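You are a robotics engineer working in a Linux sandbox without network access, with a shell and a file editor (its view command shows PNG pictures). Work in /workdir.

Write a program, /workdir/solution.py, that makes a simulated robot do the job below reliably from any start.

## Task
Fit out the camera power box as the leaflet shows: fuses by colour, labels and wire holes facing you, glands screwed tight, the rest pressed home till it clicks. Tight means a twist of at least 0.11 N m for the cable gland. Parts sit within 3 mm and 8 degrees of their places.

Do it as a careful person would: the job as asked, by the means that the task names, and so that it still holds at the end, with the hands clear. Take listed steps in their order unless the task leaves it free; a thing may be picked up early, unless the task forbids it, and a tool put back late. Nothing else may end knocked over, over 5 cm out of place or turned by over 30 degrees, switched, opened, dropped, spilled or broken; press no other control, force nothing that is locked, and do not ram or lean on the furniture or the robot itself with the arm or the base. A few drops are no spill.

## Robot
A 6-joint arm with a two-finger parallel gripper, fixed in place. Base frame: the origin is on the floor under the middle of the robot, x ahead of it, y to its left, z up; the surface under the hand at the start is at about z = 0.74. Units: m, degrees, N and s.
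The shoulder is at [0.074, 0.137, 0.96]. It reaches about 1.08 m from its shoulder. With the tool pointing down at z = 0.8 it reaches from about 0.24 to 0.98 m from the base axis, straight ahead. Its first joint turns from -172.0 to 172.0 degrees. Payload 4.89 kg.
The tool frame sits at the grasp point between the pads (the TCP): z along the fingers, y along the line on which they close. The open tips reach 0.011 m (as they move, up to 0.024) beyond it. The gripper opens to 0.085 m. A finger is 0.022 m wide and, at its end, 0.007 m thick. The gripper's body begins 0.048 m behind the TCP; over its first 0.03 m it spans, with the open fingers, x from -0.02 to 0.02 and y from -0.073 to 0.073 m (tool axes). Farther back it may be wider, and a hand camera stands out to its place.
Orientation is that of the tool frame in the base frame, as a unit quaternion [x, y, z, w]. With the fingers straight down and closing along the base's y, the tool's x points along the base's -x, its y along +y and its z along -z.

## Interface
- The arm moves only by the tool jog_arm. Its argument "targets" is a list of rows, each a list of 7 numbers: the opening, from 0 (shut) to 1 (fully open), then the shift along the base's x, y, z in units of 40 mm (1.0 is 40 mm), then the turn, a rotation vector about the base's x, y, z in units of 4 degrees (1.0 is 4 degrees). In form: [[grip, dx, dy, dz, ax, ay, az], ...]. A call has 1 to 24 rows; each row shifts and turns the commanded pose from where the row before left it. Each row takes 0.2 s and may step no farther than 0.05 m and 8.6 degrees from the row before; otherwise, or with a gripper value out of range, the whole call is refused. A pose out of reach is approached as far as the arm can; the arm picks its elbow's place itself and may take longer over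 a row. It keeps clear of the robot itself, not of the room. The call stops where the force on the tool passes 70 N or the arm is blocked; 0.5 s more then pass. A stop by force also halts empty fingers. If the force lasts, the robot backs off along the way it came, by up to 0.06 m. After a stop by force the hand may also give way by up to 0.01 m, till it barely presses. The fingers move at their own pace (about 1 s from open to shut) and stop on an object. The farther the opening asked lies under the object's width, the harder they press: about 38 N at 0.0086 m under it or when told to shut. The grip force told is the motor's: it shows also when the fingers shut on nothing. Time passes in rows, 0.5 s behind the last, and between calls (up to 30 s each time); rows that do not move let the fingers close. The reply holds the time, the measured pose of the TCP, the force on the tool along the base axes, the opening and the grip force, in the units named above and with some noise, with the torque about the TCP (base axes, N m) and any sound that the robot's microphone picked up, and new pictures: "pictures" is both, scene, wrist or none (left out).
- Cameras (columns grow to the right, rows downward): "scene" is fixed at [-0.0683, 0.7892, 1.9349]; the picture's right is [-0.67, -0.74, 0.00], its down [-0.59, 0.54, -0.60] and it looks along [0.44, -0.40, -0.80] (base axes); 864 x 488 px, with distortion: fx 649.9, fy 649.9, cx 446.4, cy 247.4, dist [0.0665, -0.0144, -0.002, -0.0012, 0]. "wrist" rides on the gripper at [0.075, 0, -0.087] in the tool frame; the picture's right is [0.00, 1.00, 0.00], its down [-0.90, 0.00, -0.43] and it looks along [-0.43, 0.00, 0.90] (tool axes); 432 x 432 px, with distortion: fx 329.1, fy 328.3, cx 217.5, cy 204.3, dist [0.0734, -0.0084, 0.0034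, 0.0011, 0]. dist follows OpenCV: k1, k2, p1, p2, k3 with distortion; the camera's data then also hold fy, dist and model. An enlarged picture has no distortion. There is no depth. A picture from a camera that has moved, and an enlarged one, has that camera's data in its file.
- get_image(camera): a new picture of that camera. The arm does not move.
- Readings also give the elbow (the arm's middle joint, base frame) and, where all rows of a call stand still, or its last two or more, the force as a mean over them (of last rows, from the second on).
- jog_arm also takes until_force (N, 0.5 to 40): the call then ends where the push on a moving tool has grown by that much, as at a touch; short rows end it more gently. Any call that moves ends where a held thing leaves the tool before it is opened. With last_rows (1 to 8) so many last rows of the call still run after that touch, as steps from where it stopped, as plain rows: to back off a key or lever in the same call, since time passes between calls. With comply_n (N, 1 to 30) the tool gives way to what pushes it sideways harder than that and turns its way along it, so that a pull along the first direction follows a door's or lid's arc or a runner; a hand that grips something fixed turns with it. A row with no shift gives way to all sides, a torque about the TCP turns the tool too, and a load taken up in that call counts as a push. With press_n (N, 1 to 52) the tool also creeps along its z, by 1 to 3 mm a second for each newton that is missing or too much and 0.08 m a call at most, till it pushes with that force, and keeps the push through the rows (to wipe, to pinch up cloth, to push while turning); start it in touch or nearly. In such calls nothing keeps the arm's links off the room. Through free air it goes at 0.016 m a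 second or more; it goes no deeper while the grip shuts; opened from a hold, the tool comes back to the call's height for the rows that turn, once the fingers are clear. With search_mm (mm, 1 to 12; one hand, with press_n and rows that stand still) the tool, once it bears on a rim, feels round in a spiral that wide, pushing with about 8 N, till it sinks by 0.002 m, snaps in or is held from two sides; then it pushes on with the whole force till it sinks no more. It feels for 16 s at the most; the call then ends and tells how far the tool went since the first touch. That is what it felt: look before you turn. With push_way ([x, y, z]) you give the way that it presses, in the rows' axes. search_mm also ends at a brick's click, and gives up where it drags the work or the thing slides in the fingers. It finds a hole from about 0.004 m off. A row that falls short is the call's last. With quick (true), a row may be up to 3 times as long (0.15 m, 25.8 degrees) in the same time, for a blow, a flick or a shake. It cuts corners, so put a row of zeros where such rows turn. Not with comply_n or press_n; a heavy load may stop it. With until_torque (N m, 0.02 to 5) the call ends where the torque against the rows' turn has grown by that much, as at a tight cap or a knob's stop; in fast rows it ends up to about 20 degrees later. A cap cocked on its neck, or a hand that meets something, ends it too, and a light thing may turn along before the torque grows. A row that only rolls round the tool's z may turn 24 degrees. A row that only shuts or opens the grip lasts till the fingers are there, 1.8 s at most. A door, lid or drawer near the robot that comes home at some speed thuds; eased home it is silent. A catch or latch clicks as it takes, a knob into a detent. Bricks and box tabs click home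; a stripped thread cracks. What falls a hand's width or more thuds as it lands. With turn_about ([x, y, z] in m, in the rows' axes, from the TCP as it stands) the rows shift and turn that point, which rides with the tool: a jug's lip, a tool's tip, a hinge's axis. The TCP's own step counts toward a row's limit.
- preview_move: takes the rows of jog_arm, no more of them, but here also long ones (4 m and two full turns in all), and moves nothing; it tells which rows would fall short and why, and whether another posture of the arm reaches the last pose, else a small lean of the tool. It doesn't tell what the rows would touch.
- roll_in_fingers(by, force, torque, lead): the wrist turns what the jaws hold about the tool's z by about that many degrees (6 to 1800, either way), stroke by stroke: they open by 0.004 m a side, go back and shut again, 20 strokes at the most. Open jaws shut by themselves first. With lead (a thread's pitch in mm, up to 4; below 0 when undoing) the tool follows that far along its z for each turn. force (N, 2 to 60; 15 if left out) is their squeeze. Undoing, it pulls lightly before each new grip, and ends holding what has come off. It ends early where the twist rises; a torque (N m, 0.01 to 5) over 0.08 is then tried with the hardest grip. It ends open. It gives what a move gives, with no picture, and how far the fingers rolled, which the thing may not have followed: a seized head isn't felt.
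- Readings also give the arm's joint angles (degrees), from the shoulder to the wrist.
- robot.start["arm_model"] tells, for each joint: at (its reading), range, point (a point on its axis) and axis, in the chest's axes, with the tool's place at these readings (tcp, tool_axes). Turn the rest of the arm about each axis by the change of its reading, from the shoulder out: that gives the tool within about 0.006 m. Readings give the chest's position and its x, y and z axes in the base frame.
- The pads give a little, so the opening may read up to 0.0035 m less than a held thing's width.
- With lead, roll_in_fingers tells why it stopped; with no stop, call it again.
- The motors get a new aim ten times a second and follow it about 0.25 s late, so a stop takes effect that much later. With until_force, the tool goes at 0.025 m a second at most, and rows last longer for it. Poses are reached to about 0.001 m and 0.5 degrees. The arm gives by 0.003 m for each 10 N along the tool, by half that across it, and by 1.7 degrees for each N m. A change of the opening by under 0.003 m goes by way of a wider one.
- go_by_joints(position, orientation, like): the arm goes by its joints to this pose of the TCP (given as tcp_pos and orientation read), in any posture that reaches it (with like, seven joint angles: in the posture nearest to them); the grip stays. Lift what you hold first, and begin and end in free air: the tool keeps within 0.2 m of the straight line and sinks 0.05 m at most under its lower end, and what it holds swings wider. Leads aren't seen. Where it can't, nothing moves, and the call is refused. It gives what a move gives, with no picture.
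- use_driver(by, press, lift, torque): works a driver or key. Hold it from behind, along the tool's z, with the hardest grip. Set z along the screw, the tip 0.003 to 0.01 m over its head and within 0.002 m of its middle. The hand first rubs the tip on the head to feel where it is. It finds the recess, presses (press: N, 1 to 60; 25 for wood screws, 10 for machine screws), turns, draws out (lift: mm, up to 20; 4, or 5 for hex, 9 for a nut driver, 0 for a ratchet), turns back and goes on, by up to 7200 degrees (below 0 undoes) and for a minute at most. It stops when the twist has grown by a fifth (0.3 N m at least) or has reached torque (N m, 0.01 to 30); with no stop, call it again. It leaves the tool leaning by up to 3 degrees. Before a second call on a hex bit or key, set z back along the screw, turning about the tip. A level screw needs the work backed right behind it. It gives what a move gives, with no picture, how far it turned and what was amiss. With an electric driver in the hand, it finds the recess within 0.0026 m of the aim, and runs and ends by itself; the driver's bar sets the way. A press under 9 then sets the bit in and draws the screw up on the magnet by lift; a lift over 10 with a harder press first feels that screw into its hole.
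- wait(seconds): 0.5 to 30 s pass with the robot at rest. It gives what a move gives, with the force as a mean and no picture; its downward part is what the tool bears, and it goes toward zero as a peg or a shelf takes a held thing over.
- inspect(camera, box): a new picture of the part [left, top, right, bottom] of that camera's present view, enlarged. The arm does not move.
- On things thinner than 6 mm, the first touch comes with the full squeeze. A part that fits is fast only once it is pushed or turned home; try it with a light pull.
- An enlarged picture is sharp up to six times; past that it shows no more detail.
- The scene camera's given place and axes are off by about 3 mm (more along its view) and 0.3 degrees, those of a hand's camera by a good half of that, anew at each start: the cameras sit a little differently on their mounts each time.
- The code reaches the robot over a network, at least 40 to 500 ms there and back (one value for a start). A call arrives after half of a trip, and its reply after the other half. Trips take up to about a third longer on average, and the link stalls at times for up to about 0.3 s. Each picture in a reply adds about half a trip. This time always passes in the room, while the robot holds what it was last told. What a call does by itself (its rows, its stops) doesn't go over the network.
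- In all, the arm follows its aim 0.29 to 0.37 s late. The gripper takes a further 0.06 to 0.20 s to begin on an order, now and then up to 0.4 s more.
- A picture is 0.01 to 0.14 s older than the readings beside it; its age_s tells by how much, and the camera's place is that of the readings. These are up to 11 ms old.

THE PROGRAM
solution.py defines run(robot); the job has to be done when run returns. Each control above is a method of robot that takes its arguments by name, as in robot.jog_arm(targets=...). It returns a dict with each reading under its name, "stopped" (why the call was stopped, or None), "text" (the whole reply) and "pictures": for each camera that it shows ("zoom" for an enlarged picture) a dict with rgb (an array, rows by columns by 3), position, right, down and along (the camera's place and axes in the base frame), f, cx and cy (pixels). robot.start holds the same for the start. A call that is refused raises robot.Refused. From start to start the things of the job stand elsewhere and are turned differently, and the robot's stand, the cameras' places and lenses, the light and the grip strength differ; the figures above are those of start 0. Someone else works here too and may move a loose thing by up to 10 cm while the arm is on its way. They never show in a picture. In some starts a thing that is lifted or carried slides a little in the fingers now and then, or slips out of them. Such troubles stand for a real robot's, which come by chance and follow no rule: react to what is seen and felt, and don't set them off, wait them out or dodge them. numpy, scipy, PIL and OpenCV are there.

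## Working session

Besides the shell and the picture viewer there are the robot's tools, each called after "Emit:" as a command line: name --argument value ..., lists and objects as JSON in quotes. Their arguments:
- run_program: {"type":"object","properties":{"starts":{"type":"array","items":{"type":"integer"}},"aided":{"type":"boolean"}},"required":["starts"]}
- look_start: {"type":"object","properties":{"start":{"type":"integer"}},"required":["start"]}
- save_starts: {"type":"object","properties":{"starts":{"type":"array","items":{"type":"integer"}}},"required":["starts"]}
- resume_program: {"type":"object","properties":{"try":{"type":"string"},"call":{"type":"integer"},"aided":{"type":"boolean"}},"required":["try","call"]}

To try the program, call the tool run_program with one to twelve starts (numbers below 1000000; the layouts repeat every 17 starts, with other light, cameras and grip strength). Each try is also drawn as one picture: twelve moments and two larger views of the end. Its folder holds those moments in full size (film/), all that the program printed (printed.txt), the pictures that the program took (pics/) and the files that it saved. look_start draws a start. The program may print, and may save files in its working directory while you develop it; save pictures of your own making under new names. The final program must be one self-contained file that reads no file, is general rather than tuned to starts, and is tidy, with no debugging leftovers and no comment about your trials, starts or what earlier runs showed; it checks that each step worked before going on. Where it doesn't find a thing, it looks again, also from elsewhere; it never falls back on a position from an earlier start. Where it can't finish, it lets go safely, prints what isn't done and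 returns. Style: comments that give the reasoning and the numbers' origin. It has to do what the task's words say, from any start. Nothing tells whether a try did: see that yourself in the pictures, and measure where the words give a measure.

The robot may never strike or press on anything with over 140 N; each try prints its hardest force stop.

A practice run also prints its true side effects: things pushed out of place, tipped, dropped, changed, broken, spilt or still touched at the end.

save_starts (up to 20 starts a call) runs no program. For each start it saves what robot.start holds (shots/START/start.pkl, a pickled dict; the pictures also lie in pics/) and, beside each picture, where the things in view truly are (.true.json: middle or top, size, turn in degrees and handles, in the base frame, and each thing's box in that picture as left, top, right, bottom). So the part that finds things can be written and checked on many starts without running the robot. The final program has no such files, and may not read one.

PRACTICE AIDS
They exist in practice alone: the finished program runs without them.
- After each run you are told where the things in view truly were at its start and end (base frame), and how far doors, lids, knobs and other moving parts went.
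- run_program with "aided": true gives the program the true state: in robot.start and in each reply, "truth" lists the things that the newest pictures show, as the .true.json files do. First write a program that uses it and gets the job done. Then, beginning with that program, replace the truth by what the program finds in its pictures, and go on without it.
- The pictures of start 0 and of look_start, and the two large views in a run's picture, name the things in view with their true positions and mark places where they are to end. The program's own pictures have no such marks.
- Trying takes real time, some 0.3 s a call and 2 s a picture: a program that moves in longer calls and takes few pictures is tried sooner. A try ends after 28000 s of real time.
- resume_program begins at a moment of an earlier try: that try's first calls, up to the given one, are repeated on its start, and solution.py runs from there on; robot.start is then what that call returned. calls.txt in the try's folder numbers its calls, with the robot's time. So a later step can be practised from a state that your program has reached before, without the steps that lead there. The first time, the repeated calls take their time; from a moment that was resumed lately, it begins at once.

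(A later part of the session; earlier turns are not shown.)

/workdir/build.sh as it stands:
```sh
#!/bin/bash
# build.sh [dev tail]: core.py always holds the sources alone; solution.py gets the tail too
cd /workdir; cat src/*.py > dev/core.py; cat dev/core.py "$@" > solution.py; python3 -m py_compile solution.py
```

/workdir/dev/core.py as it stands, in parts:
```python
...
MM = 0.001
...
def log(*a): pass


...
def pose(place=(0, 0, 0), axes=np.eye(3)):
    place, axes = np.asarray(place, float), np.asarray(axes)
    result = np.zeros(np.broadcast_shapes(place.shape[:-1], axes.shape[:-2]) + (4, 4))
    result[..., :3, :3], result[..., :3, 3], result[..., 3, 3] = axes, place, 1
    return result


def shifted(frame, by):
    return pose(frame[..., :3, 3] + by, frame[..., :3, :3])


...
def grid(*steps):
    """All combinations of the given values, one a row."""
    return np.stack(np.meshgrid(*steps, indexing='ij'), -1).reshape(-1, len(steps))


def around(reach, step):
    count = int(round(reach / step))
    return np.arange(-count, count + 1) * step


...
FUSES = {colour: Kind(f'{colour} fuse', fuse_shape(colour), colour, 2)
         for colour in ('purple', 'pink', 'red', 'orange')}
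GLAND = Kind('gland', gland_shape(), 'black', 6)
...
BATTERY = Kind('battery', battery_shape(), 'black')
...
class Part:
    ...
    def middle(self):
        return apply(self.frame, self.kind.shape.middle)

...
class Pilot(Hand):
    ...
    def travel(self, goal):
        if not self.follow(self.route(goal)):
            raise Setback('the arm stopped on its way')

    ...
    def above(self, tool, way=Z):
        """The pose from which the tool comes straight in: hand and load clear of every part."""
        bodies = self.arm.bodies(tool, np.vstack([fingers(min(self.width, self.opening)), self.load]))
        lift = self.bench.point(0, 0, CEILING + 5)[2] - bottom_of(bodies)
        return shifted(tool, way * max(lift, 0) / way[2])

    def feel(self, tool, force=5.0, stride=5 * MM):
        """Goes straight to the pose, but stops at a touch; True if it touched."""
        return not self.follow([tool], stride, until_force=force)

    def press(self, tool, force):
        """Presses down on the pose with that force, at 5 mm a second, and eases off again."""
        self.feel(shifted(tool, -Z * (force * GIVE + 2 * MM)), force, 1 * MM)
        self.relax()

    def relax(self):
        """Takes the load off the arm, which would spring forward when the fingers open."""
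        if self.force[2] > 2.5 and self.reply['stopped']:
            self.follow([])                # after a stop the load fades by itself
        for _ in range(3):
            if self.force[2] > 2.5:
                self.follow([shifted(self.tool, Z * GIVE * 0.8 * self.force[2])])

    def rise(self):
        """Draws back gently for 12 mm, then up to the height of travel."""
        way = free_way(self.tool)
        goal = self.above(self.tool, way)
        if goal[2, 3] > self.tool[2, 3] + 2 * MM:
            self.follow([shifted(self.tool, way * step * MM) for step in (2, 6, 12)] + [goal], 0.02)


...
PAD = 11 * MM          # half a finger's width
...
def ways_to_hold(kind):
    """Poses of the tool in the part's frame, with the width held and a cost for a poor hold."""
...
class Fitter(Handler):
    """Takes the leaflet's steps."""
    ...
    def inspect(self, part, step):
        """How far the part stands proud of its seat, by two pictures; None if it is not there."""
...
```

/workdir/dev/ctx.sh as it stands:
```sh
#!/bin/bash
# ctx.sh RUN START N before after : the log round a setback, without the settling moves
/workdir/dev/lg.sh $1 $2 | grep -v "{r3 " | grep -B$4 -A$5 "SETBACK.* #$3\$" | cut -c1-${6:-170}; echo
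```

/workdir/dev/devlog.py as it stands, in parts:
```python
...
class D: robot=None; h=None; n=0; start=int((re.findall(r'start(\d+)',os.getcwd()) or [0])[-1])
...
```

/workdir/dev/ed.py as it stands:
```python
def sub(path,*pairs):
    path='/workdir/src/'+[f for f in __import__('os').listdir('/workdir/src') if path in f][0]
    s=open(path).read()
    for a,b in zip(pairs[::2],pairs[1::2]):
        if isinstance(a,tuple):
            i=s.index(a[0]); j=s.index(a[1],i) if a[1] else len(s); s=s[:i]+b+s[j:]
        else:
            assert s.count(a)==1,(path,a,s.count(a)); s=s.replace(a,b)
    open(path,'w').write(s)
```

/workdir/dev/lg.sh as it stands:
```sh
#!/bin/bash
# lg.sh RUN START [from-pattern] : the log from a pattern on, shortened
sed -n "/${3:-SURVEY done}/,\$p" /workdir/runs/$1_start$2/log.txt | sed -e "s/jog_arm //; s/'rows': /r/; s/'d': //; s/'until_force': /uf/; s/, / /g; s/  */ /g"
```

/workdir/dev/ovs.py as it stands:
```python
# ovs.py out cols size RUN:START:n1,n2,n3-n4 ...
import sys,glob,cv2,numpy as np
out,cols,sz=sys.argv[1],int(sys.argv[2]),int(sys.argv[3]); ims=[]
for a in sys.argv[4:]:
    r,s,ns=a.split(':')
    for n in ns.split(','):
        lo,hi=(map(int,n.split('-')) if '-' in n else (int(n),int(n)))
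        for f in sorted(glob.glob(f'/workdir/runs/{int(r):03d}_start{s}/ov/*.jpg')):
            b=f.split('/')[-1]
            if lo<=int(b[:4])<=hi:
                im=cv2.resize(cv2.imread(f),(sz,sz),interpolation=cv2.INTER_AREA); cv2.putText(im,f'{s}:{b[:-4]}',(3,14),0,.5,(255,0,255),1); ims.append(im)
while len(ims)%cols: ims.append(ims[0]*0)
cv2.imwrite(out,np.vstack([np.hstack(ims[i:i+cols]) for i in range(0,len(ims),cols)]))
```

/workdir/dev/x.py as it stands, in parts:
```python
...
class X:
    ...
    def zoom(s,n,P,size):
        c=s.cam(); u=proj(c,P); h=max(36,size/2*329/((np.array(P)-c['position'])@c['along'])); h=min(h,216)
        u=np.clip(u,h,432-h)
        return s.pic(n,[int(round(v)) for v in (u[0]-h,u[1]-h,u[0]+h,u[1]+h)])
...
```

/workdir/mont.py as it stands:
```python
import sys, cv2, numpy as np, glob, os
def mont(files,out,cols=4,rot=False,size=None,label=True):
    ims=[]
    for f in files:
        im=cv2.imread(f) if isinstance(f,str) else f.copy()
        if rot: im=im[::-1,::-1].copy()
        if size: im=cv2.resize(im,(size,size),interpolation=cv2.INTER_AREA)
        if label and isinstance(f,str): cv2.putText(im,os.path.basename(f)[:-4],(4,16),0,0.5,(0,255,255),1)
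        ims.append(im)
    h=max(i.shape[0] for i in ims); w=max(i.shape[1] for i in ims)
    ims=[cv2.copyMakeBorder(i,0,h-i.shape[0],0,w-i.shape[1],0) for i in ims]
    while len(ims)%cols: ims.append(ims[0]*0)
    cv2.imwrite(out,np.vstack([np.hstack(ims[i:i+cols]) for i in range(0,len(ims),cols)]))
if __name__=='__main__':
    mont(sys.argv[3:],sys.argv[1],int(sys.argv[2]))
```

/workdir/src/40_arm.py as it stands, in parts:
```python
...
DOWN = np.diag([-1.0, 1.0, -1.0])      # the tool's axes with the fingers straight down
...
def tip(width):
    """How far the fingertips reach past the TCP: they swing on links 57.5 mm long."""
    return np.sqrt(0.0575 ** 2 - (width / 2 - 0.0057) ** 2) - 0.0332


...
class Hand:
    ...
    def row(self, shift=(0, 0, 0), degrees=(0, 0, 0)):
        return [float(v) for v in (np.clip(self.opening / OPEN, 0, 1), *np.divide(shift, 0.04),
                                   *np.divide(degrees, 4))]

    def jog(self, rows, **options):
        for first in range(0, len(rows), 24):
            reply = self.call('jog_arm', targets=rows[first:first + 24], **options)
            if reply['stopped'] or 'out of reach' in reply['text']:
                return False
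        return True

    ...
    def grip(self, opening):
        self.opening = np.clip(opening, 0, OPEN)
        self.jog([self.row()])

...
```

```bash
cd /workdir/dev && python3 - <<'E'
from ed import sub
sub('70_','''        if edges < 0.5 or paint < 0.25:        # the hand's shadow can dull two thirds of the paint
''','''        if edges < (0.5 if paint > 0.25 else 0.6):     # the hand's shadow can hide the paint
''')
sub('60_','''            good = area > (200 if kind.large else 14 if thin else 40)
''','''            good = area > (200 if kind.large else 14 if thin else 40)
            if kind is GLAND:                     # its collar would keep the pads off its body
                good &= ~((abs(COLLAR @ (x @ np.c_[side, up]) - offsets[:, :1]) < PAD + MM)
                          & (COLLAR @ (along @ np.c_[side, up]) < offsets[:, 1:] + MM)).any(1)
''','''SKIM = 0.4 * MM        # how near a fingertip may come to anything
''','''SKIM = 0.4 * MM        # how near a fingertip may come to anything
COLLAR = grid(around(8 * MM, 4 * MM), [13 * MM - GLAND.body[0, 2]])      # its rim, from the body's middle
''')
E
cd ..; ./build.sh dev/devlog.py; python3 - <<'E'
import sys; sys.path.insert(0,'dev')
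from core import *
np.set_printoptions(precision=1,suppress=True,linewidth=200)
print(GLAND.body/MM)
h,w,c=ways_to_hold(GLAND); print(len(h))
for p in ([18.73,-10.81,25.25],[15.18,-8.76,30.44],[17.6,-10.16,33.83],[0,0,37.31]): print(np.linalg.norm(h[:,:3,3]/MM-p,axis=1).min())
E
grep -h "MOVE gland False" runs/00[89]*/log.txt | cut -c1-70;  dev/ctx.sh 009 4 331 12 0 140; dev/ctx.sh 009 7 612 7 0 140; dev/ctx.sh 009 9 338 7 0 140; dev/ctx.sh 009 14 664 7 0 140;  dev/ctx.sh 009 7 864 9 12 140
```

```text
[[   0.    0.   22.]
 [1000.    0.    0.]
 [   0. 1000.    0.]
 [   0.    0. 1000.]
 [  11.   11.    9.]]
3720
1.174441467951516
1.2740165674094424
0.1253427551377403
1.9952181028070157
MOVE gland False 15.0 58.0 40.0 [11.41  6.59 31.48] #187
MOVE gland False 16.2 49.0 50.0 [16.27  9.39 32.54] #202
MOVE gland False 18.2 44.0 60.0 [ 18.73 -10.81  25.25] #193
MOVE gland False 16.8 58.0 40.0 [15.18 -8.76 30.44] #210
MOVE gland False 17.3 49.0 50.0 [ 17.6  -10.16  33.83] #225
MOVE gland False 9.1 10.0 10.0 [ 2.08  1.2  35.61] #171
 #319 t=638.3 {uf5.0 r4 [-0.1 -0.2 -7.2]} p=[727.1 519.2 770.1] F=[0.19 0.24 -0.25] w=24.0 g=0.0 
recheck red fuse #321 d [-0.04 -0.01 0.01] r [-0.05 -0.02 -0.02] [0.87 0.93]
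 #322 t=641.1 {r1 [0.0 0.0 0.0]} p=[727.9 519.5 769.8] F=[0.03 -0.01 0.06] w=19.0 g=36.0 
hold red fuse #323 d [ 0.1 -0.16 0.15] r [ 0.5 -0.35 -0.19] [0.93]
 #324 t=643.8 {r9 [-0.0 -0.1 79.4]} p=[728.0 518.7 848.7] F=[-0.16 -0.19 -0.08] w=19.0 g=35.8 
 #325 t=649.3 {r24 [-85.1 -255.0 7.9]} p=[641.8 265.1 857.5] F=[0.1 0.0 -0.5] w=19.0 g=35.7 
 #326 t=650.2 {r1 [0.0 0.0 0.0]} p=[641.8 265.1 857.7] F=[0.12 0.15 0.07] w=19.0 g=35.5 
hold red fuse #327 d [0. 0. 0.] r [0. 0. 0.] [0.88]
 #328 t=653.2 {uf5.0 r11 [0.8 -1.3 -44.9]} p=[643.0 263.3 811.9] F=[0.24 -0.05 -0.18] w=19.0 g=35.6 
hold red fuse #329 d [0. 0. 0.] r [0. 0. 0.] [0.81]
 #330 t=654.9 {uf5.0 r4 [-0.1 0.3 -9.8]} p=[643.2 263.3 802.3] F=[-0.02 -0.01 -0.09] w=19.0 g=36.1 
hold red fuse #331 d [ 2.38 0.09 -3.68] r [ 0.23 -4.68 -0.05] [0.88]
SETBACK the red fuse has slid and needs a new grip #331

 #602 t=1038.3 {uf5.0 r6 [-0.4 -0.0 -15.5]} p=[648.9 467.4 783.1] F=[0.27 0.17 0.03] w=18.5 g=0.0 
recheck terminal block #607 d [-0.14 -0.19 0.51] r [-0.02 -0.2 0.01] [0.76 0.54]
 #608 t=1044.8 {r1 [0.0 0.0 0.0]} p=[650.1 467.0 783.3] F=[-0.07 -0.05 0.25] w=13.9 g=29.2 
hold terminal block #609 d [ 0.05 0.08 -0.01] r [-0.18 -1.44 0.23] [0.76]
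 #610 t=1047.4 {r9 [-0.1 -0.0 80.1]} p=[648.3 467.1 865.0] F=[0.1 -0.14 0.01] w=13.9 g=28.7 
 #611 t=1049.7 {r8 [-52.5 -133.8 -1.6]} p=[597.5 333.0 861.3] F=[-0.2 -0.47 0.12] w=13.9 g=28.7 
hold terminal block #612 d [-0.32 -0.07 2.81] r [-0.3 0.93 -0.22] [0.77]
SETBACK the terminal block has slid and needs a new grip #612

recheck red fuse #332 d [-0.12 -0.06 -0.03] r [ 0.03 0.07 -0.1 ] [0.81 0.98]
 #333 t=737.3 {r1 [0.0 0.0 0.0]} p=[623.3 21.1 772.1] F=[0.03 -0.03 -0.04] w=18.7 g=24.1 
hold red fuse #334 d [ 0.07 -0.14 0.05] r [ 0.8 -0.56 -0.54] [0.82]
 #335 t=740.5 {r9 [-0.8 0.0 80.3]} p=[622.5 20.9 852.3] F=[-0.34 -0.32 0.36] w=18.7 g=23.9 
 #336 t=746.3 {r24 [120.6 192.0 5.2]} p=[742.1 213.1 857.0] F=[0.0 -0.4 -0.6] w=18.7 g=23.9 
 #337 t=747.7 {r2 [0.0 0.0 0.0]} p=[742.3 212.7 856.8] F=[0.18 0.06 -0.24] w=18.7 g=23.9 
hold red fuse #338 d [ 1.24 -0.04 -1.72] r [0.07 4.06 0.01] [0.87]
SETBACK the red fuse has slid and needs a new grip #338

 #658 t=1316.6 {r9 [-0.1 0.1 80.6]} p=[693.7 618.9 864.1] F=[0.04 -0.14 0.2] w=19.7 g=22.5 
 #659 t=1320.0 {r12 [-48.4 -236.6 0.5]} p=[643.3 382.7 863.3] F=[-0.68 -0.32 -0.19] w=19.7 g=22.2 
hold relay #660 d [0. 0. 0.] r [0. 0. 0.] [0.94]
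 #661 t=1323.9 {uf5.0 r12 [1.9 -0.3 -46.5]} p=[646.5 382.7 817.6] F=[-0.03 0.22 -0.55] w=19.7 g=22.4 
hold relay #662 d [0. 0. 0.] r [0. 0. 0.] [0.93]
 #663 t=1326.4 {uf5.0 r5 [-1.2 -0.4 -11.9]} p=[645.5 383.1 805.1] F=[0.15 0.01 -0.51] w=19.7 g=22.5 
hold relay #664 d [-0.12 -0.03 1.94] r [-0.1 1.89 0.13] [0.9]
SETBACK the relay has slid and needs a new grip #664

 #851 t=1391.5 {uf5.0 r10 [0.4 -0.2 -39.1]} p=[569.2 29.1 792.4] F=[0.04 0.01 -0.01] w=53.2 g=0.0 
recheck battery #857 d [ 0.02 -0.04 -0.1 ] r [ 0.01 -0.02 -0.01] [0.9 0.98]
 #858 t=1399.4 {r1 [0.0 0.0 0.0]} p=[568.4 30.0 793.3] F=[0.07 -0.07 0.17] w=43.2 g=29.6 
hold battery #859 d [ 0.12 0.05 -0.03] r [ 0.07 0.12 -0.23] [0.89]
 #860 t=1402.0 {r9 [0.1 -0.2 79.9]} p=[567.8 31.6 871.7] F=[-0.21 -0.11 -4.91] w=42.8 g=29.7 
 #861 t=1404.9 {r11 [115.6 165.6 1.4]} p=[682.2 196.8 876.0] F=[0.31 0.54 -5.24] w=42.8 g=30.3 
hold battery #862 d [0. 0. 0.] r [0. 0. 0.] [0.33]
 #863 t=1408.7 {uf5.0 r11 [1.5 0.5 -43.5]} p=[684.5 197.0 831.8] F=[-2.23 0.75 -5.02] w=42.8 g=30.0 
hold battery #864 d [0. 0. 0.] r [0. 0. 0.] [0.27]
SETBACK the battery has shifted too far in the fingers #864
 #865 t=1411.7 {r7 [-0.0 -0.1 41.6]} p=[684.4 197.8 872.8] F=[0.0 0.05 -5.01] w=42.8 g=29.8 
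 #866 t=1414.8 {r12 [-119.0 -198.8 0.4]} p=[567.6 -1.6 872.5] F=[-0.46 -0.4 -5.52] w=42.8 g=30.3 
 #867 t=1418.1 {uf3 r15 [0.0 0.0 -64.3]} p=[566.3 -1.8 819.1] F=[0.0 0.2 -4.7] w=42.8 g=29.9 stopped in row 13: the force on the tool change
 #868 t=1419.2 {r1 [0.0 0.0 0.0]} p=[565.3 -2.4 819.2] F=[-0.11 -0.04 -1.46] w=53.1 g=0.0 
 #869 t=1421.1 {r6 [-0.0 -0.1 29.2]} p=[565.7 -2.2 848.2] F=[-0.33 0.14 0.29] w=53.1 g=0.0 
 #870 t=1423.8 {r10 [40.0 289.9 106.0]} p=[606.0 289.7 953.1] F=[-0.14 1.06 0.32] w=85.1 g=0.1 
box 0.3 [0.24 0.06 0. ] -0.03
 #872 t=1426.1 {r7 [-80.0 -183.3 35.5]} p=[527.8 104.0 992.9] F=[-0.52 -0.93 -0.01] w=85.1 g=0.0 
 #874 t=1428.2 {r7 [-1.5 -214.1 -3.9]} p=[526.0 -110.0 986.1] F=[-0.13 -0.89 -0.2] w=85.1 g=0.1 
measure battery 2 0.94 0.09 [ -86.23 -280.92 30.06] 0
MOVE battery True 2.9 0.0 0.0 [ 0. 0. 56.92] #875
 #876 t=1430.8 {r7 [39.6 108.3 -138.0]} p=[563.8 -0.6 847.6] F=[0.53 0.36 -0.54] w=53.2 g=0.0 
```

```bash
cd /workdir; python3 dev/ovs.py v/a.png 4 300 009:7:859,862,864 009:4:329,331 009:9:334,338 009:7:612; dev/ctx.sh 009 7 828 6 8 250;  dev/ctx.sh 009 14 484 4 8 250;
```

```text
 #821 t=1356.9 {uf5.0 r10 [-0.4 -0.1 -39.6]} p=[506.1 -20.8 793.1] F=[0.23 -0.17 -0.35] w=53.3 g=0.2 
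recheck battery #824 d [ 0.03 -0.02 0.09] r [-0.05 -0.1 -0.02] [0.92 0.91]
 #825 t=1361.2 {r1 [0.0 0.0 0.0]} p=[506.5 -21.3 793.2] F=[-0.38 0.63 0.2] w=42.9 g=29.8 
hold battery #826 d [ 0.09 0.02 -0.1 ] r [-0. 0.08 -0.14] [0.93]
 #827 t=1363.9 {r9 [0.0 -0.1 80.1]} p=[507.0 -23.0 872.4] F=[-0.17 -0.04 -5.17] w=42.9 g=29.9 
 #828 t=1366.3 {r14 [175.4 220.2 0.6]} p=[631.4 105.4 873.9] F=[-0.2 0.0 -0.5] w=32.5 g=0.1 stopped in row 10: the held thing left the tool; the commanded pose is now the measured one ['stopped in row 10: the held thing left the tool; the commanded p
SETBACK the arm stopped on its way #828
 #829 t=1367.6 {r1 [0.0 0.0 0.0]} p=[631.4 103.4 874.4] F=[0.15 -0.24 -0.25] w=42.5 g=0.1 
 #830 t=1369.7 {r7 [-25.7 184.3 79.8]} p=[605.9 291.7 954.7] F=[-0.12 0.69 0.18] w=85.1 g=0.1 
box 0.3 [-0.15 0. 0. ] -0.02
 #832 t=1371.4 {r4 [-13.7 -78.1 33.9]} p=[593.0 212.7 988.4] F=[-0.51 -0.54 0.06] w=85.1 g=0.0 
 #834 t=1373.6 {r7 [-0.8 -215.9 0.3]} p=[588.0 -7.8 987.2] F=[-0.13 -1.06 -0.1] w=85.1 g=0.0 
 #836 t=1376.0 {r7 [34.9 113.6 138.3]} p=[625.7 107.5 1127.2] F=[0.08 0.62 0.99] w=85.1 g=0.1 
 #839 t=1377.9 {r5 [117.1 -1.9 -1.6]} p=[742.3 105.7 1126.9] F=[0.26 -0.09 0.56] w=85.1 g=0.0 
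 #842 t=1380.6 {r8 [-213.5 28.1 -135.8]} p=[529.5 136.2 990.2] F=[-0.26 -0.26 -0.72] w=85.1 g=0.0 

recheck terminal block #481 d [-0.15 -0.09 0.14] r [0.17 0.04 0.36] [0.86 0.99]
 #482 t=1012.0 {r1 [0.0 0.0 0.0]} p=[598.4 651.9 783.3] F=[0.04 0.08 0.07] w=14.2 g=22.5 
hold terminal block #483 d [-0.14 0.17 0.01] r [ 0.3 0.29 -0.35] [0.84]
 #484 t=1015.3 {r9 [-0.0 -0.3 79.8]} p=[597.4 651.0 863.5] F=[-0.25 0.01 0.2] w=2.1 g=0.0 
SETBACK the terminal block has slipped out of the fingers #484
 #485 t=1016.8 {r1 [0.0 0.0 0.0]} p=[597.4 651.1 863.4] F=[0.14 -0.04 -0.06] w=6.8 g=0.0 
 #486 t=1019.8 {r10 [-67.2 -311.2 91.9]} p=[530.8 340.0 957.7] F=[-0.75 -0.9 0.03] w=85.2 g=0.1 
box 0.3 [-0.19 0.06 -0. ] 0.07
 #488 t=1023.0 {r8 [118.0 211.3 -50.7]} p=[649.6 550.3 902.9] F=[0.17 0.77 -0.15] w=85.2 g=0.1 
 #490 t=1026.1 {r8 [-112.0 193.5 3.4]} p=[536.7 744.7 906.9] F=[-0.39 0.81 0.35] w=85.2 g=0.1 
measure terminal block 2 0.94 0.2 [ -8.86 373.35 12.07] 0
MOVE terminal block True 3.6 0.0 0.0 [ 0. 0. 35.23] #491
 #492 t=1030.0 {r7 [59.8 -93.9 -55.5]} p=[596.3 651.3 852.3] F=[0.01 0.14 0.1] w=19.3 g=0.2 
```

View /workdir/v/a.png

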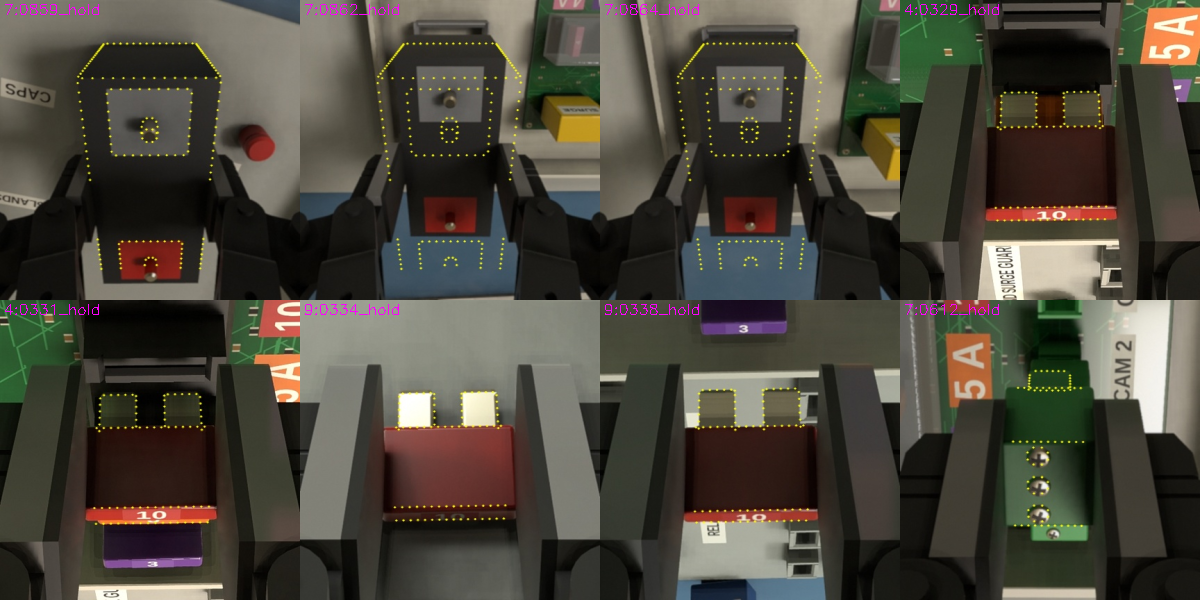

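```bash
cd /workdir; cat > dev/holdstat.py <<'E'
import glob,re,collections,sys,numpy as np
R=collections.defaultdict(list)
for f in sorted(glob.glob(f'runs/{sys.argv[1]}_start*/log.txt')):
    k=0
    for l in open(f):
        if l.startswith('MOVE'): k=0
        m=re.match(r'hold (.*?) #(\d+) d \[(.*?)\] r \[(.*?)\] \[\s*([\d.]+)\s*\]$',l.strip())
        if m:
            e=float(m[5]); d=np.array(m[3].split(),float); R[m[1].split()[-1],k>0].append(e)
            if k==0: e0=e
            if e<0.55 or (k and np.linalg.norm(d)>0.01) or np.linalg.norm(d)>1.2: print(f[14:-8],m[1],m[2],k,e0,e,d.round(1),np.array(m[4].split(),float).round(1))
            k+=1
for k,v in sorted(R.items()): print(k,len(v),np.percentile(v,[0,5,50]).round(2))
E
python3 dev/holdstat.py 009
```

```text
12 gland 126 0 0.79 0.79 [-1.4  0.1  0. ] [-0.6 -0.1  0.2]
12 purple fuse 198 0 0.9 0.9 [-1.2  0.  -2. ] [-0.2 -2.5  0. ]
12 orange fuse 230 0 0.93 0.93 [-0.8  0.1 -1.4] [-0.5 -1.1 -0.2]
12 purple fuse 323 1 0.63 0.69 [-0.2  0.1 -0.8] [ 0.2 -2.6 -0.1]
12 purple fuse 344 0 0.94 0.94 [-1.   0.  -1.8] [-0.4 -0.8 -0.2]
12 pink fuse 401 0 0.94 0.94 [-1.   0.1 -1.7] [-0.3 -0.9 -0.2]
12 terminal block 548 0 0.79 0.79 [-1.3  0.2  0. ] [-0.7 -1.   0.4]
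12 terminal block 607 0 0.74 0.74 [-1.3  0.1 -0.5] [ 0.9 -1.  -0.2]
12 relay 638 0 0.77 0.77 [-1.1  0.1  0.6] [-0.  -2.7  0.5]
12 relay 693 0 0.73 0.73 [-1.5  0.1  0.7] [-0.4 -1.9  0.2]
12 red cap 817 0 0.88 0.88 [-1.3  0.2 -0. ] [-1.7 -0.4  0.1]
13 red fuse 293 0 0.93 0.93 [ 0.7 -0.5  1. ] [ 3.7 -1.3 -3.8]
13 terminal block 590 0 0.84 0.84 [-1.1  0.3  0.6] [ 1.8 -0.8  0.2]
13 terminal block 593 1 0.84 0.83 [ 1.8  0.2 -2.2] [0.6 2.8 0.6]
14 purple fuse 192 2 0.55 0.8 [-0.6  0.  -0.2] [-0.5  0.4 -0.6]
14 relay 664 3 0.93 0.9 [-0.1 -0.   1.9] [-0.1  1.9  0.1]
15 orange fuse 282 0 0.87 0.87 [-1.   0.6  0.2] [ 1.8  0.8 -2.4]
15 fuse cover 506 0 0.93 0.93 [-1.9  0.3  1. ] [-0.6  0.7  0.2]
4 red fuse 331 3 0.93 0.88 [ 2.4  0.1 -3.7] [ 0.2 -4.7 -0. ]
5 terminal block 625 2 0.75 0.81 [0.5 0.  1.3] [-0.7 -0.8  0.4]
6 relay 692 1 0.88 0.94 [-3.7  0.1  2.7] [ 0.2  2.5 -0.4]
6 battery 826 1 0.92 0.9 [ 0.2 -0.1  5.7] [ 0.2  0.1 -0.2]
7 terminal block 612 1 0.76 0.77 [-0.3 -0.1  2.8] [-0.3  0.9 -0.2]
7 terminal block 640 1 0.78 0.79 [ 0.4 -0.   0.6] [ 0.1 -0.7  0. ]
7 battery 862 1 0.89 0.33 [0. 0. 0.] [0. 0. 0.]
7 battery 864 2 0.89 0.27 [0. 0. 0.] [0. 0. 0.]
7 battery 898 2 0.91 0.94 [-0.1  0.1  4.6] [-0.3 -0.5 -0. ]
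9 red fuse 338 1 0.82 0.87 [ 1.2 -0.  -1.7] [0.1 4.1 0. ]
('battery', False) 38 [0.88 0.89 0.91]
('battery', True) 108 [0.27 0.88 0.93]
('block', False) 56 [0.68 0.73 0.78]
('block', True) 157 [0.64 0.71 0.79]
('cap', False) 16 [0.81 0.82 0.88]
('cap', True) 48 [0.81 0.82 0.88]
('cover', False) 10 [0.92 0.92 0.94]
('cover', True) 30 [0.76 0.83 0.9 ]
('fuse', False) 97 [0.55 0.68 0.88]
('fuse', True) 251 [0.56 0.7  0.85]
('gland', False) 27 [0.68 0.72 0.79]
('gland', True) 76 [0.61 0.69 0.77]
('guard', False) 12 [0.74 0.75 0.94]
('guard', True) 34 [0.7  0.77 0.95]
('relay', False) 27 [0.73 0.79 0.92]
('relay', True) 73 [0.72 0.83 0.91]
```

```bash
cd /workdir/dev && python3 - <<'E'
from ed import sub
sub('70_','''        if edges < 0.3:
''','''        if edges < 0.45:
''','''            if pilot.holding and not pilot.feel(shifted(tool, 15 * MM * Z), 3):
                pilot.press(shifted(tool, -5 * MM * Z), 2)
''','''            if pilot.holding:
                pilot.feel(shifted(tool, 20 * MM * Z), 3)      # from a touch it springs back 10 mm
                pilot.press(shifted(tool, -5 * MM * Z), 2)
''')
sub('60_','''                         + 0.03 * (abs(offsets[:, 0]) + offsets[:, 1] - near) / MM)
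''','''                         + 0.03 * (abs(offsets[:, 0]) + light * (offsets[:, 1] - near)) / MM)
''','''    thin = kind in FUSES.values()
''','''    thin, light = kind in FUSES.values(), kind is not BATTERY      # the battery is held deep
''')
E
cd ..; ./build.sh dev/devlog.py; cat > dev/seat.py <<'E'
import glob,re,collections,sys,numpy as np
np.set_printoptions(precision=1,suppress=True,linewidth=200)
A=collections.defaultdict(list);S=collections.defaultdict(list);P=collections.Counter()
def vec(s): return np.array(s.split(),float)
for f in sorted(glob.glob(f'runs/{sys.argv[1]}_start*/log.txt')):
    for l in open(f):
        if l.startswith('MOVE'): kind=re.match(r'MOVE (.*?) (True|False)',l)[1].split()[-1]; k=0; n=l.split()[-1]
        if l.startswith('AT'):
            k+=1
            if k==2: A[kind].append(vec(re.search(r'\[(.*?)\]',l)[1]))
        if 'search_mm' in l: P[kind,'search']+=1; print('search',f[14:-8],kind,n,A[kind][-1])
        if l.startswith('PROUD'):
            P[kind,' '.join(l.split()[-2:]) if 'snap' in l or 'pop' in l else l.split()[-1]]+=1
            if 'None' in l or (kind!='battery' and 'True' not in l): print(f[14:-8],n,l.strip())
        if l.startswith('SEATED'):
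            v=re.findall(r'\[(.*?)\]',l); S[kind].append(np.r_[vec(v[0]),vec(v[1]),vec(l.split(']')[-1])*10])
for k in A:
    a=np.array(A[k]); s=np.array(S[k]); print(k,len(a),'first touch |xy|max',abs(a[:,:2]).max(0),'z',np.percentile(a[:,2],[0,50,100]),'| seated max',abs(s[:,:6]).max(0),'min',s[:,6:].min(0))
print(dict(P))
E
python3 dev/seat.py 009
```

```text
search 10 fuse #281 [-0.4 -0.2  6.2]
search 10 fuse #317 [-0.8  0.   8.1]
search 11 fuse #226 [ 0.8 -0.7  6.3]
search 11 fuse #226 [ 0.8 -0.7  6.3]
search 11 fuse #302 [0.6 0.  5.7]
search 11 fuse #354 [1.1 0.6 6.6]
search 11 fuse #383 [0.4 0.3 7.1]
search 11 relay #665 [-0.7 -0.2  6.2]
search 11 relay #696 [-0.4 -0.3  7. ]
search 11 guard #730 [ 0.7 -0.7  6. ]
search 11 cap #783 [-0.3 -0.8  6.9]
11 #846 PROUD grey cap None True snap
search 12 gland #146 [ 0.5 -0.1  6.5]
search 12 fuse #185 [-0.   0.5  7.2]
search 12 fuse #215 [0.3 0.1 7.5]
search 12 fuse #275 [ 0.8 -0.3  7.3]
search 12 fuse #332 [ 0.1 -0.2  7.5]
search 12 fuse #387 [ 0.1 -0.2  6.5]
search 12 block #453 [ 1.1 -0.5  6.3]
12 #487 PROUD terminal block 1.0 False
search 12 relay #705 [-0.8  0.3  6.4]
search 12 guard #737 [-0.4  0.5  6.5]
12 #1066 PROUD grey cap None True snap
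search 13 gland #154 [-0.1  0.7  6. ]
search 13 fuse #190 [-0.3 -0.1  5.7]
search 13 fuse #252 [-0.8  0.3  6.7]
search 13 fuse #278 [ 0.  -0.3  8.1]
search 13 cap #749 [-0.3 -0.4  6.7]
search 14 fuse #283 [0.4 0.3 5.8]
search 15 gland #181 [ 0.4 -0.8  7.1]
search 15 fuse #240 [-0.3  0.2  5.8]
search 15 fuse #354 [-0.8  0.8  6.6]
search 15 fuse #413 [0.6 0.2 5.8]
search 15 cover #494 [ 0.2 -0.   3.7]
search 15 relay #696 [-0.2  0.3  6.8]
search 15 relay #722 [0.1 0.6 6.8]
search 4 fuse #248 [0.  0.5 6.2]
search 4 fuse #343 [-0.4  0.2  5.9]
search 4 fuse #400 [-0.4  0.9  7.2]
search 4 relay #683 [-0.1  0.1  6.7]
search 5 fuse #201 [-0.2 -0.2  6.1]
search 5 fuse #235 [-0.2  0.4  6. ]
search 5 fuse #346 [0.1 0.1 6.4]
search 5 fuse #434 [-0.1  0.   6.5]
search 5 cap #821 [1.6 0.6 8.3]
search 6 fuse #199 [0.5 0.1 6.6]
search 6 fuse #257 [-0.   0.   6.2]
search 6 fuse #322 [0.3 0.1 6. ]
search 6 fuse #369 [ 0.2 -0.2  5.7]
search 6 fuse #438 [ 0.  -0.3  6.9]
search 6 cover #468 [-0.1  0.3  3.7]
search 7 fuse #270 [-0.3 -0.5  6. ]
search 7 fuse #333 [ 0.3 -0.2  5.9]
search 7 fuse #477 [0.5 0.4 6.4]
search 8 gland #116 [0.  0.4 5.7]
search 8 fuse #201 [-0.3  0.1  6.8]
search 9 fuse #262 [-0.  -0.1  5.6]
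search 9 fuse #398 [1.1 0.1 6.1]
search 9 fuse #462 [0.2 0.2 5.9]
gland 24 first touch |xy|max [0.7 1.1] z [4.3 5.  7.1] | seated max [1.3 1.1 1.6 1.7 1.4 9.9] min [6.7 8.  0. ]
fuse 54 first touch |xy|max [1.1 0.9] z [5.  5.9 8.1] | seated max [1.2 0.9 2.5 2.9 1.3 1.6] min [7.9 4.5 0. ]
cover 10 first touch |xy|max [0.6 1.1] z [-1.2 -0.4  3.7] | seated max [0.7 0.3 1.3 0.3 1.3 0.3] min [ 8.7  5.2 -0. ]
block 50 first touch |xy|max [1.1 1.2] z [-0.8  0.8  6.3] | seated max [0.4 0.5 1.  1.  0.6 1.3] min [7.7 9.9 1.4]
relay 20 first touch |xy|max [1.  0.8] z [5.  5.6 7. ] | seated max [0.7 0.9 1.  1.9 1.5 1.5] min [7.9 8.5 0.3]
guard 10 first touch |xy|max [0.7 0.8] z [-0.3  4.7  6.5] | seated max [1.  0.4 0.4 0.5 1.3 1.1] min [7.4 9.8 0.2]
battery 34 first touch |xy|max [1.2 1.4] z [ 0.2  1.4 15.6] | seated max [1.1 0.9 0.7 0.4 0.3 0.4] min [8.6 8.2 0.9]
cap 16 first touch |xy|max [1.6 0.8] z [0.6 1.2 8.3] | seated max [0.9 0.9 1.2 0.6 0.9 0.6] min [8.  1.8 0. ]
{('gland', 'True'): 24, ('fuse', 'search'): 38, ('fuse', 'True snap'): 54, ('cover', 'True snap'): 10, ('block', 'True snap'): 50, ('relay', 'search'): 6, ('relay', 'True snap'): 20, ('guard', 'search'): 2, ('guard', 'True snap'): 10, ('battery', 'False'): 34, ('cap', 'search'): 3, ('cap', 'True snap'): 16, ('gland', 'search'): 4, ('block', 'search'): 1, ('block', 'False'): 1, ('cover', 'search'): 2}
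```

```bash
cd /workdir; cat dev/bat.py; dev/ctx.sh 009 4 776 14 24 150
```

```text
_fit=Fitter.fit
def fit(self,part,seat,step):
    _fit(self,part,seat,step)
    if part.kind is BATTERY and D.start in (4,7,8):
        self.press_home(part,62); log('BATTEST',self.pilot.sounds,self.inspect(part,step))
Fitter.fit=fit
AT [ 0.47 -0.79 14.85] 
AT [ 0.47 -0.79 14.85] 
 #764 t=1351.2 {uf16 r24 [0.0 0.0 -23.1]} p=[683.4 147.2 799.0] F=[0.3 -0.7 -3.8] w=42.8 g=35.8 stopped in row 23: the force on the tool changed by as
PRESSED 2 [-0.06 -0.46 0.35] 
 #765 t=1352.5 {r1 [0.0 0.0 0.0]} p=[683.3 147.2 799.0] F=[0.24 0.16 -0.6] w=52.5 g=0.0 
 #766 t=1354.6 {r7 [0.0 0.0 49.0]} p=[683.2 147.4 848.5] F=[-0.05 -0.02 0.08] w=52.5 g=0.1 
 #768 t=1356.6 {r6 [-74.5 91.2 114.3]} p=[608.4 238.2 962.9] F=[-1.07 0.31 0.26] w=84.8 g=0.0 
box 0.3 [-0.21 -0.18 -0. ] 0.05
seated battery #770 d [ 0.08 -0.66 0.06] r [ 0.11 -0.04 -0.07] [0.94 0.96]
SEATED battery -81.2 [-0.05 -0.71 -0.06] [-0.11 -0.04 0.04] 0.94 0.96 0.104
PROUD battery -0.1 False 
 #771 t=1359.2 {r1 [0.0 0.0 0.0]} p=[608.5 238.1 962.9] F=[-0.17 -0.11 0.04] w=0.0 g=28.3 
 #772 t=1361.2 {r6 [75.4 -91.2 -111.4]} p=[683.6 148.7 852.6] F=[0.65 -0.57 -0.62] w=0.0 g=28.8 
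 #773 t=1362.9 {uf5.0 r5 [0.3 -1.8 -12.6]} p=[683.5 145.5 838.7] F=[0.06 -0.12 0.15] w=0.0 g=28.9 
SETBACK the robot refused a move: 62 is not a number from 0.5 to 40 #776
 #777 t=1368.8 {r6 [0.0 0.0 11.7]} p=[684.1 147.4 851.7] F=[0.11 0.23 -0.1] w=0.0 g=29.0 
 #778 t=1370.7 {r6 [-75.4 91.1 100.9]} p=[610.5 238.0 952.0] F=[-0.56 0.53 0.46] w=85.1 g=0.1 
box 0.3 [ 0.1 -0.14 0. ] 0.03
 #780 t=1372.5 {r4 [36.9 17.6 37.9]} p=[647.6 255.8 989.6] F=[0.11 0.08 0.36] w=85.1 g=0.0 
 #782 t=1374.7 {r7 [-1.5 -216.6 1.2]} p=[644.9 39.1 989.4] F=[0.01 -0.69 -0.01] w=85.1 g=0.0 
measure battery 2 0.84 0.09 [ 29.73 -82.42 36.06] 2
MOVE battery True 2.6 2.0 0.0 [ 0. 0. 44.92] #783
 #784 t=1377.2 {r7 [39.0 109.1 -140.4]} p=[682.8 151.0 850.5] F=[0.43 0.3 0.13] w=53.3 g=0.1 
recheck battery #785 d [ 0.34 0.61 -0.23] r [-1.02 0.47 0.05] [0.86 0.96]
 #786 t=1379.1 {uf5.0 r5 [1.0 -2.9 -10.9]} p=[684.0 146.4 839.5] F=[0.14 0.0 0.03] w=53.3 g=0.0 
recheck battery #790 d [-0.12 -0.05 0.19] r [-0.39 -0.09 -0.08] [0.86 0.97]
 #791 t=1386.1 {uf5.0 r11 [0.4 -1.6 -40.6]} p=[683.0 147.1 798.7] F=[0.09 0.21 -0.33] w=53.3 g=0.1 
recheck battery #797 d [-0.09 -0.07 0.13] r [ 0. -0.08 0.01] [0.84 0.95]
 #798 t=1394.1 {r1 [0.0 0.0 0.0]} p=[683.6 147.3 798.8] F=[-0.23 0.87 0.43] w=42.8 g=35.5 
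hold battery #799 d [ 0.02 -0.16 -0.02] r [ 0.18 -0.27 -0.04] [0.91]
 #800 t=1396.8 {r9 [0.0 0.0 73.8]} p=[684.5 145.6 872.2] F=[0.01 -0.13 -5.53] w=42.8 g=36.1 
hold battery #802 d [0. 0. 0.] r [0. 0. 0.] [0.93]
 #803 t=1401.2 {uf5.0 r11 [0.8 -1.0 -41.0]} p=[684.0 148.9 831.9] F=[0.08 -0.25 -5.38] w=42.8 g=35.5 
hold battery #804 d [0. 0. 0.] r [0. 0. 0.] [0.94]
 #805 t=1403.1 {uf5.0 r5 [-0.3 -1.3 -11.0]} p=[683.3 146.9 820.7] F=[0.26 -0.11 -5.7] w=42.8 g=35.8 
hold battery #806 d [0. 0. 0.] r [0. 0. 0.] [0.9]
AT [ 0.19 -0.27 21.42]
 #808 t=1410.1 {uf3 r24 [-0.2 0.3 -23.8]} p=[684.4 147.5 799.0] F=[-0.6 -0.1 -5.9] w=42.8 g=35.7 stopped in row 24: the force on the tool changed by a
AT [ 0.63 -0.22 0.42] 
```

```bash
cd /workdir; ls v | head -50; ls runs | head -20; ls runs/001_start0/pics runs/002_start0/pics 2>/dev/null | head -40
```

```text
a.png
b.png
c.png
list.txt
sc0.png
sc1.png
sc2.png
wr.png
002_start0
003_start0
004_start0
004_start1
004_start10
004_start5
005_start0
006_start1
006_start10
006_start12
006_start15
006_start2
006_start3
006_start4
006_start5
006_start6
006_start7
006_start8
006_start9
007_start0
runs/002_start0/pics:
000_scene.json
000_scene.png
000_wrist.json
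000_wrist.png
002_wrist.json
002_wrist.png
003_zoom.json
003_zoom.png
004_zoom.json
004_zoom.png
005_zoom.json
005_zoom.png
006_zoom.json
006_zoom.png
007_zoom.json
007_zoom.png
008_zoom.json
008_zoom.png
009_zoom.json
009_zoom.png
010_zoom.json
010_zoom.png
013_wrist.json
013_wrist.png
014_zoom.json
014_zoom.png
015_zoom.json
015_zoom.png
016_zoom.json
016_zoom.png
```

```bash
cd /workdir; python3 - <<'E'
import cv2,glob,numpy as np
f=sorted(glob.glob('runs/002_start0/pics/*zoom.png'))[-12:]
ims=[cv2.putText(cv2.resize(cv2.imread(p),(160,160)),p.split('/')[-1][:3],(2,14),0,0.5,(255,0,255)) for p in f]
cv2.imwrite('v/a.png',np.vstack([np.hstack(ims[:6]),np.hstack(ims[6:])]))
E
```

```text
Traceback (most recent call last):
  File "<stdin>", line 4, in <module>
ValueError: all the input array dimensions except for the concatenation axis must match exactly, but along dimension 1, the array at index 0 has size 960 and the array at index 1 has size 800
```

View /workdir/v/a.png

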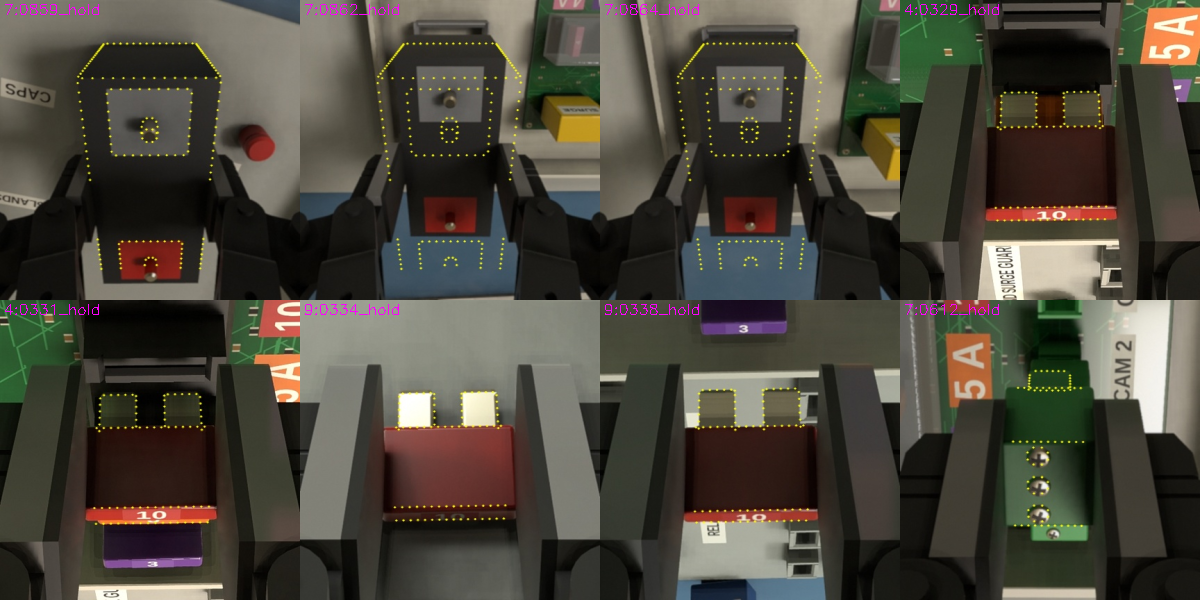

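```bash
cd /workdir; python3 - <<'E'
import cv2,glob,numpy as np
f=sorted(glob.glob('runs/002_start0/pics/*zoom.png'))
ims=[cv2.putText(cv2.resize(cv2.imread(p),(110,110)),p.split('/')[-1][:3],(2,14),0,0.5,(255,0,255)) for p in f]
cv2.imwrite('v/a.png',np.hstack(ims))
E
```

```text
(no output)
```

View /workdir/v/a.png

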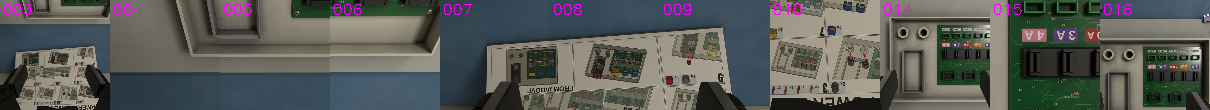

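```bash
cd /workdir; python3 - <<'E'
import cv2,glob,numpy as np
ims=[cv2.resize(cv2.imread(f'runs/002_start0/pics/{n}_zoom.png'),(620,620))[::-1,::-1] for n in ('003','008')]
cv2.imwrite('v/a.png',np.hstack(ims))
E
ls runs/003_start0/pics | grep zoom.png | wc -l
```

```text
48
```

View /workdir/v/a.png

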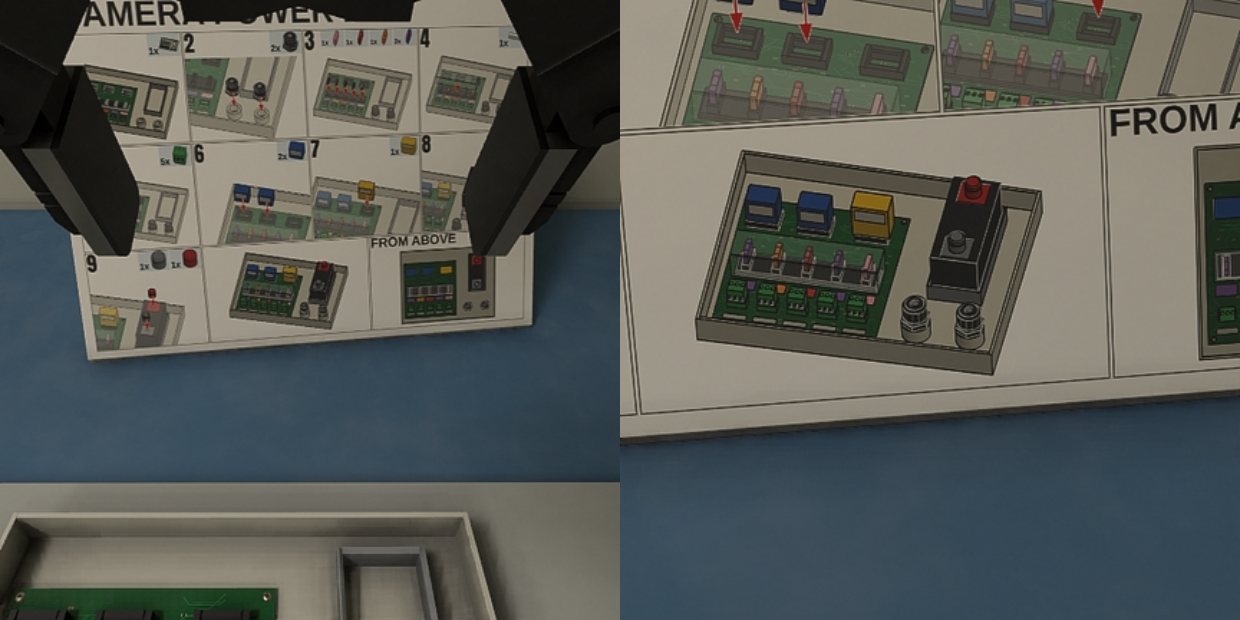

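```bash
cd /workdir; ls dev; sed -n 1,25p dev/ov.py | cut -c1-220; cat > dev/bat.py <<'E'

_fit=Fitter.fit
def fit(self,part,seat,step):
    _fit(self,part,seat,step)
    if part.kind is BATTERY and D.start in (17,18):
        p=self.pilot; p.grip(0); tool=pose(np.r_[part.middle[:2],part.frame[2,3]+0.052]+tip(0)*Z,DOWN)
        p.travel(p.above(shifted(tool,8*MM*Z))); p.feel(shifted(tool,3*MM*Z)); p.sounds=''
        p.jog([p.row()]*20,press_n=52); log('BATTEST',p.sounds,p.force); p.relax(); p.rise(); log('BATTEST',self.inspect(part,step))
Fitter.fit=fit
E
```

```text
__pycache__
allf.pkl
ba.py
bat.py
cal0.npy
cal1.npy
cal10.npy
cal5.npy
core.py
ctx.sh
devlog.py
ed.py
fits0.pkl
fits1.pkl
holds.py
holds008.pkl
holdstat.py
lg.sh
lint.py
m1.py
ov.py
ovs.py
pics.py
prev.py
rec.py
sb.py
seat.py
selfc.py
st.sh
t1.py
t10.py
t11.py
t12.py
t13.py
t14.py
t15.py
t16.py
t17.py
t18.pkl
t18.py
t19.py
t2.py
t20.py
t21.py
t22.py
t23.py
t24.py
t3.py
t4.py
t5.py
t6.py
t7.py
t8.py
t9.py
tail_exp1.py
tail_survey.py
x.py
from core import *
import pickle,sys,time
sys.path.insert(0,'/workdir')
from mont import mont
np.set_printoptions(precision=2,suppress=True,linewidth=200)
def overlay(view,items,scale=1,gain=1.0):
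    im=np.clip(view.rgb*gain,0,255).astype(np.uint8)[:,:,::-1].copy()
    if scale!=1: im=cv2.resize(im,None,fx=scale,fy=scale,interpolation=cv2.INTER_CUBIC)
    for k,(shape,frame) in enumerate(items):
        p,_,c=shape.seen_edges(apply(inverse(frame),view.eye)); p=apply(frame,p); ok=view.shows(p)
        for (u,v),o in zip((view.project(p)+.5)*scale-.5,ok):
            if o and abs(u)<5000 and abs(v)<5000: cv2.circle(im,(int(round(u*8)),int(round(v*8))),8,[(0,255,255),(255,0,255),(255,255,0)][k%3],-1,cv2.LINE_AA,3)
    return im
import glob
def dataset(s):
    o=pickle.load(open(glob.glob(f'/workdir/runs/00[56]_start{s}/out.pkl')[0],'rb'))
    o['views']=[View(p,o['corr'],h) for p,h in o['survey']]
    o['closeups']=[(t,[View(p,o['corr'],h) for p,h in vs]) for t,vs in o['close']]
    mat=apply(o['box'],grid([-130,-115,115,130],np.arange(-150,151,10),[0])*MM)
    w=np.median(np.vstack([v.sample(v.rgb,mat[None])[0][v.shows(mat)] for v in o['views']]),0); o['white']=w
    for v in o['views']+[v for t,vs in o['closeups'] for v in vs]: v.white=np.float32(w)
    return o
STARTS=(0,1,2,3,4,5,6,7,8,9,10,12,15)

COL=dict(purple=(200,0,130),pink=(200,150,255),red=(0,0,255),orange=(0,128,255),yellow=(0,255,255),green=(0,200,0),blue=(255,60,0),black=(90,90,90),grey=(255,255,200))
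```

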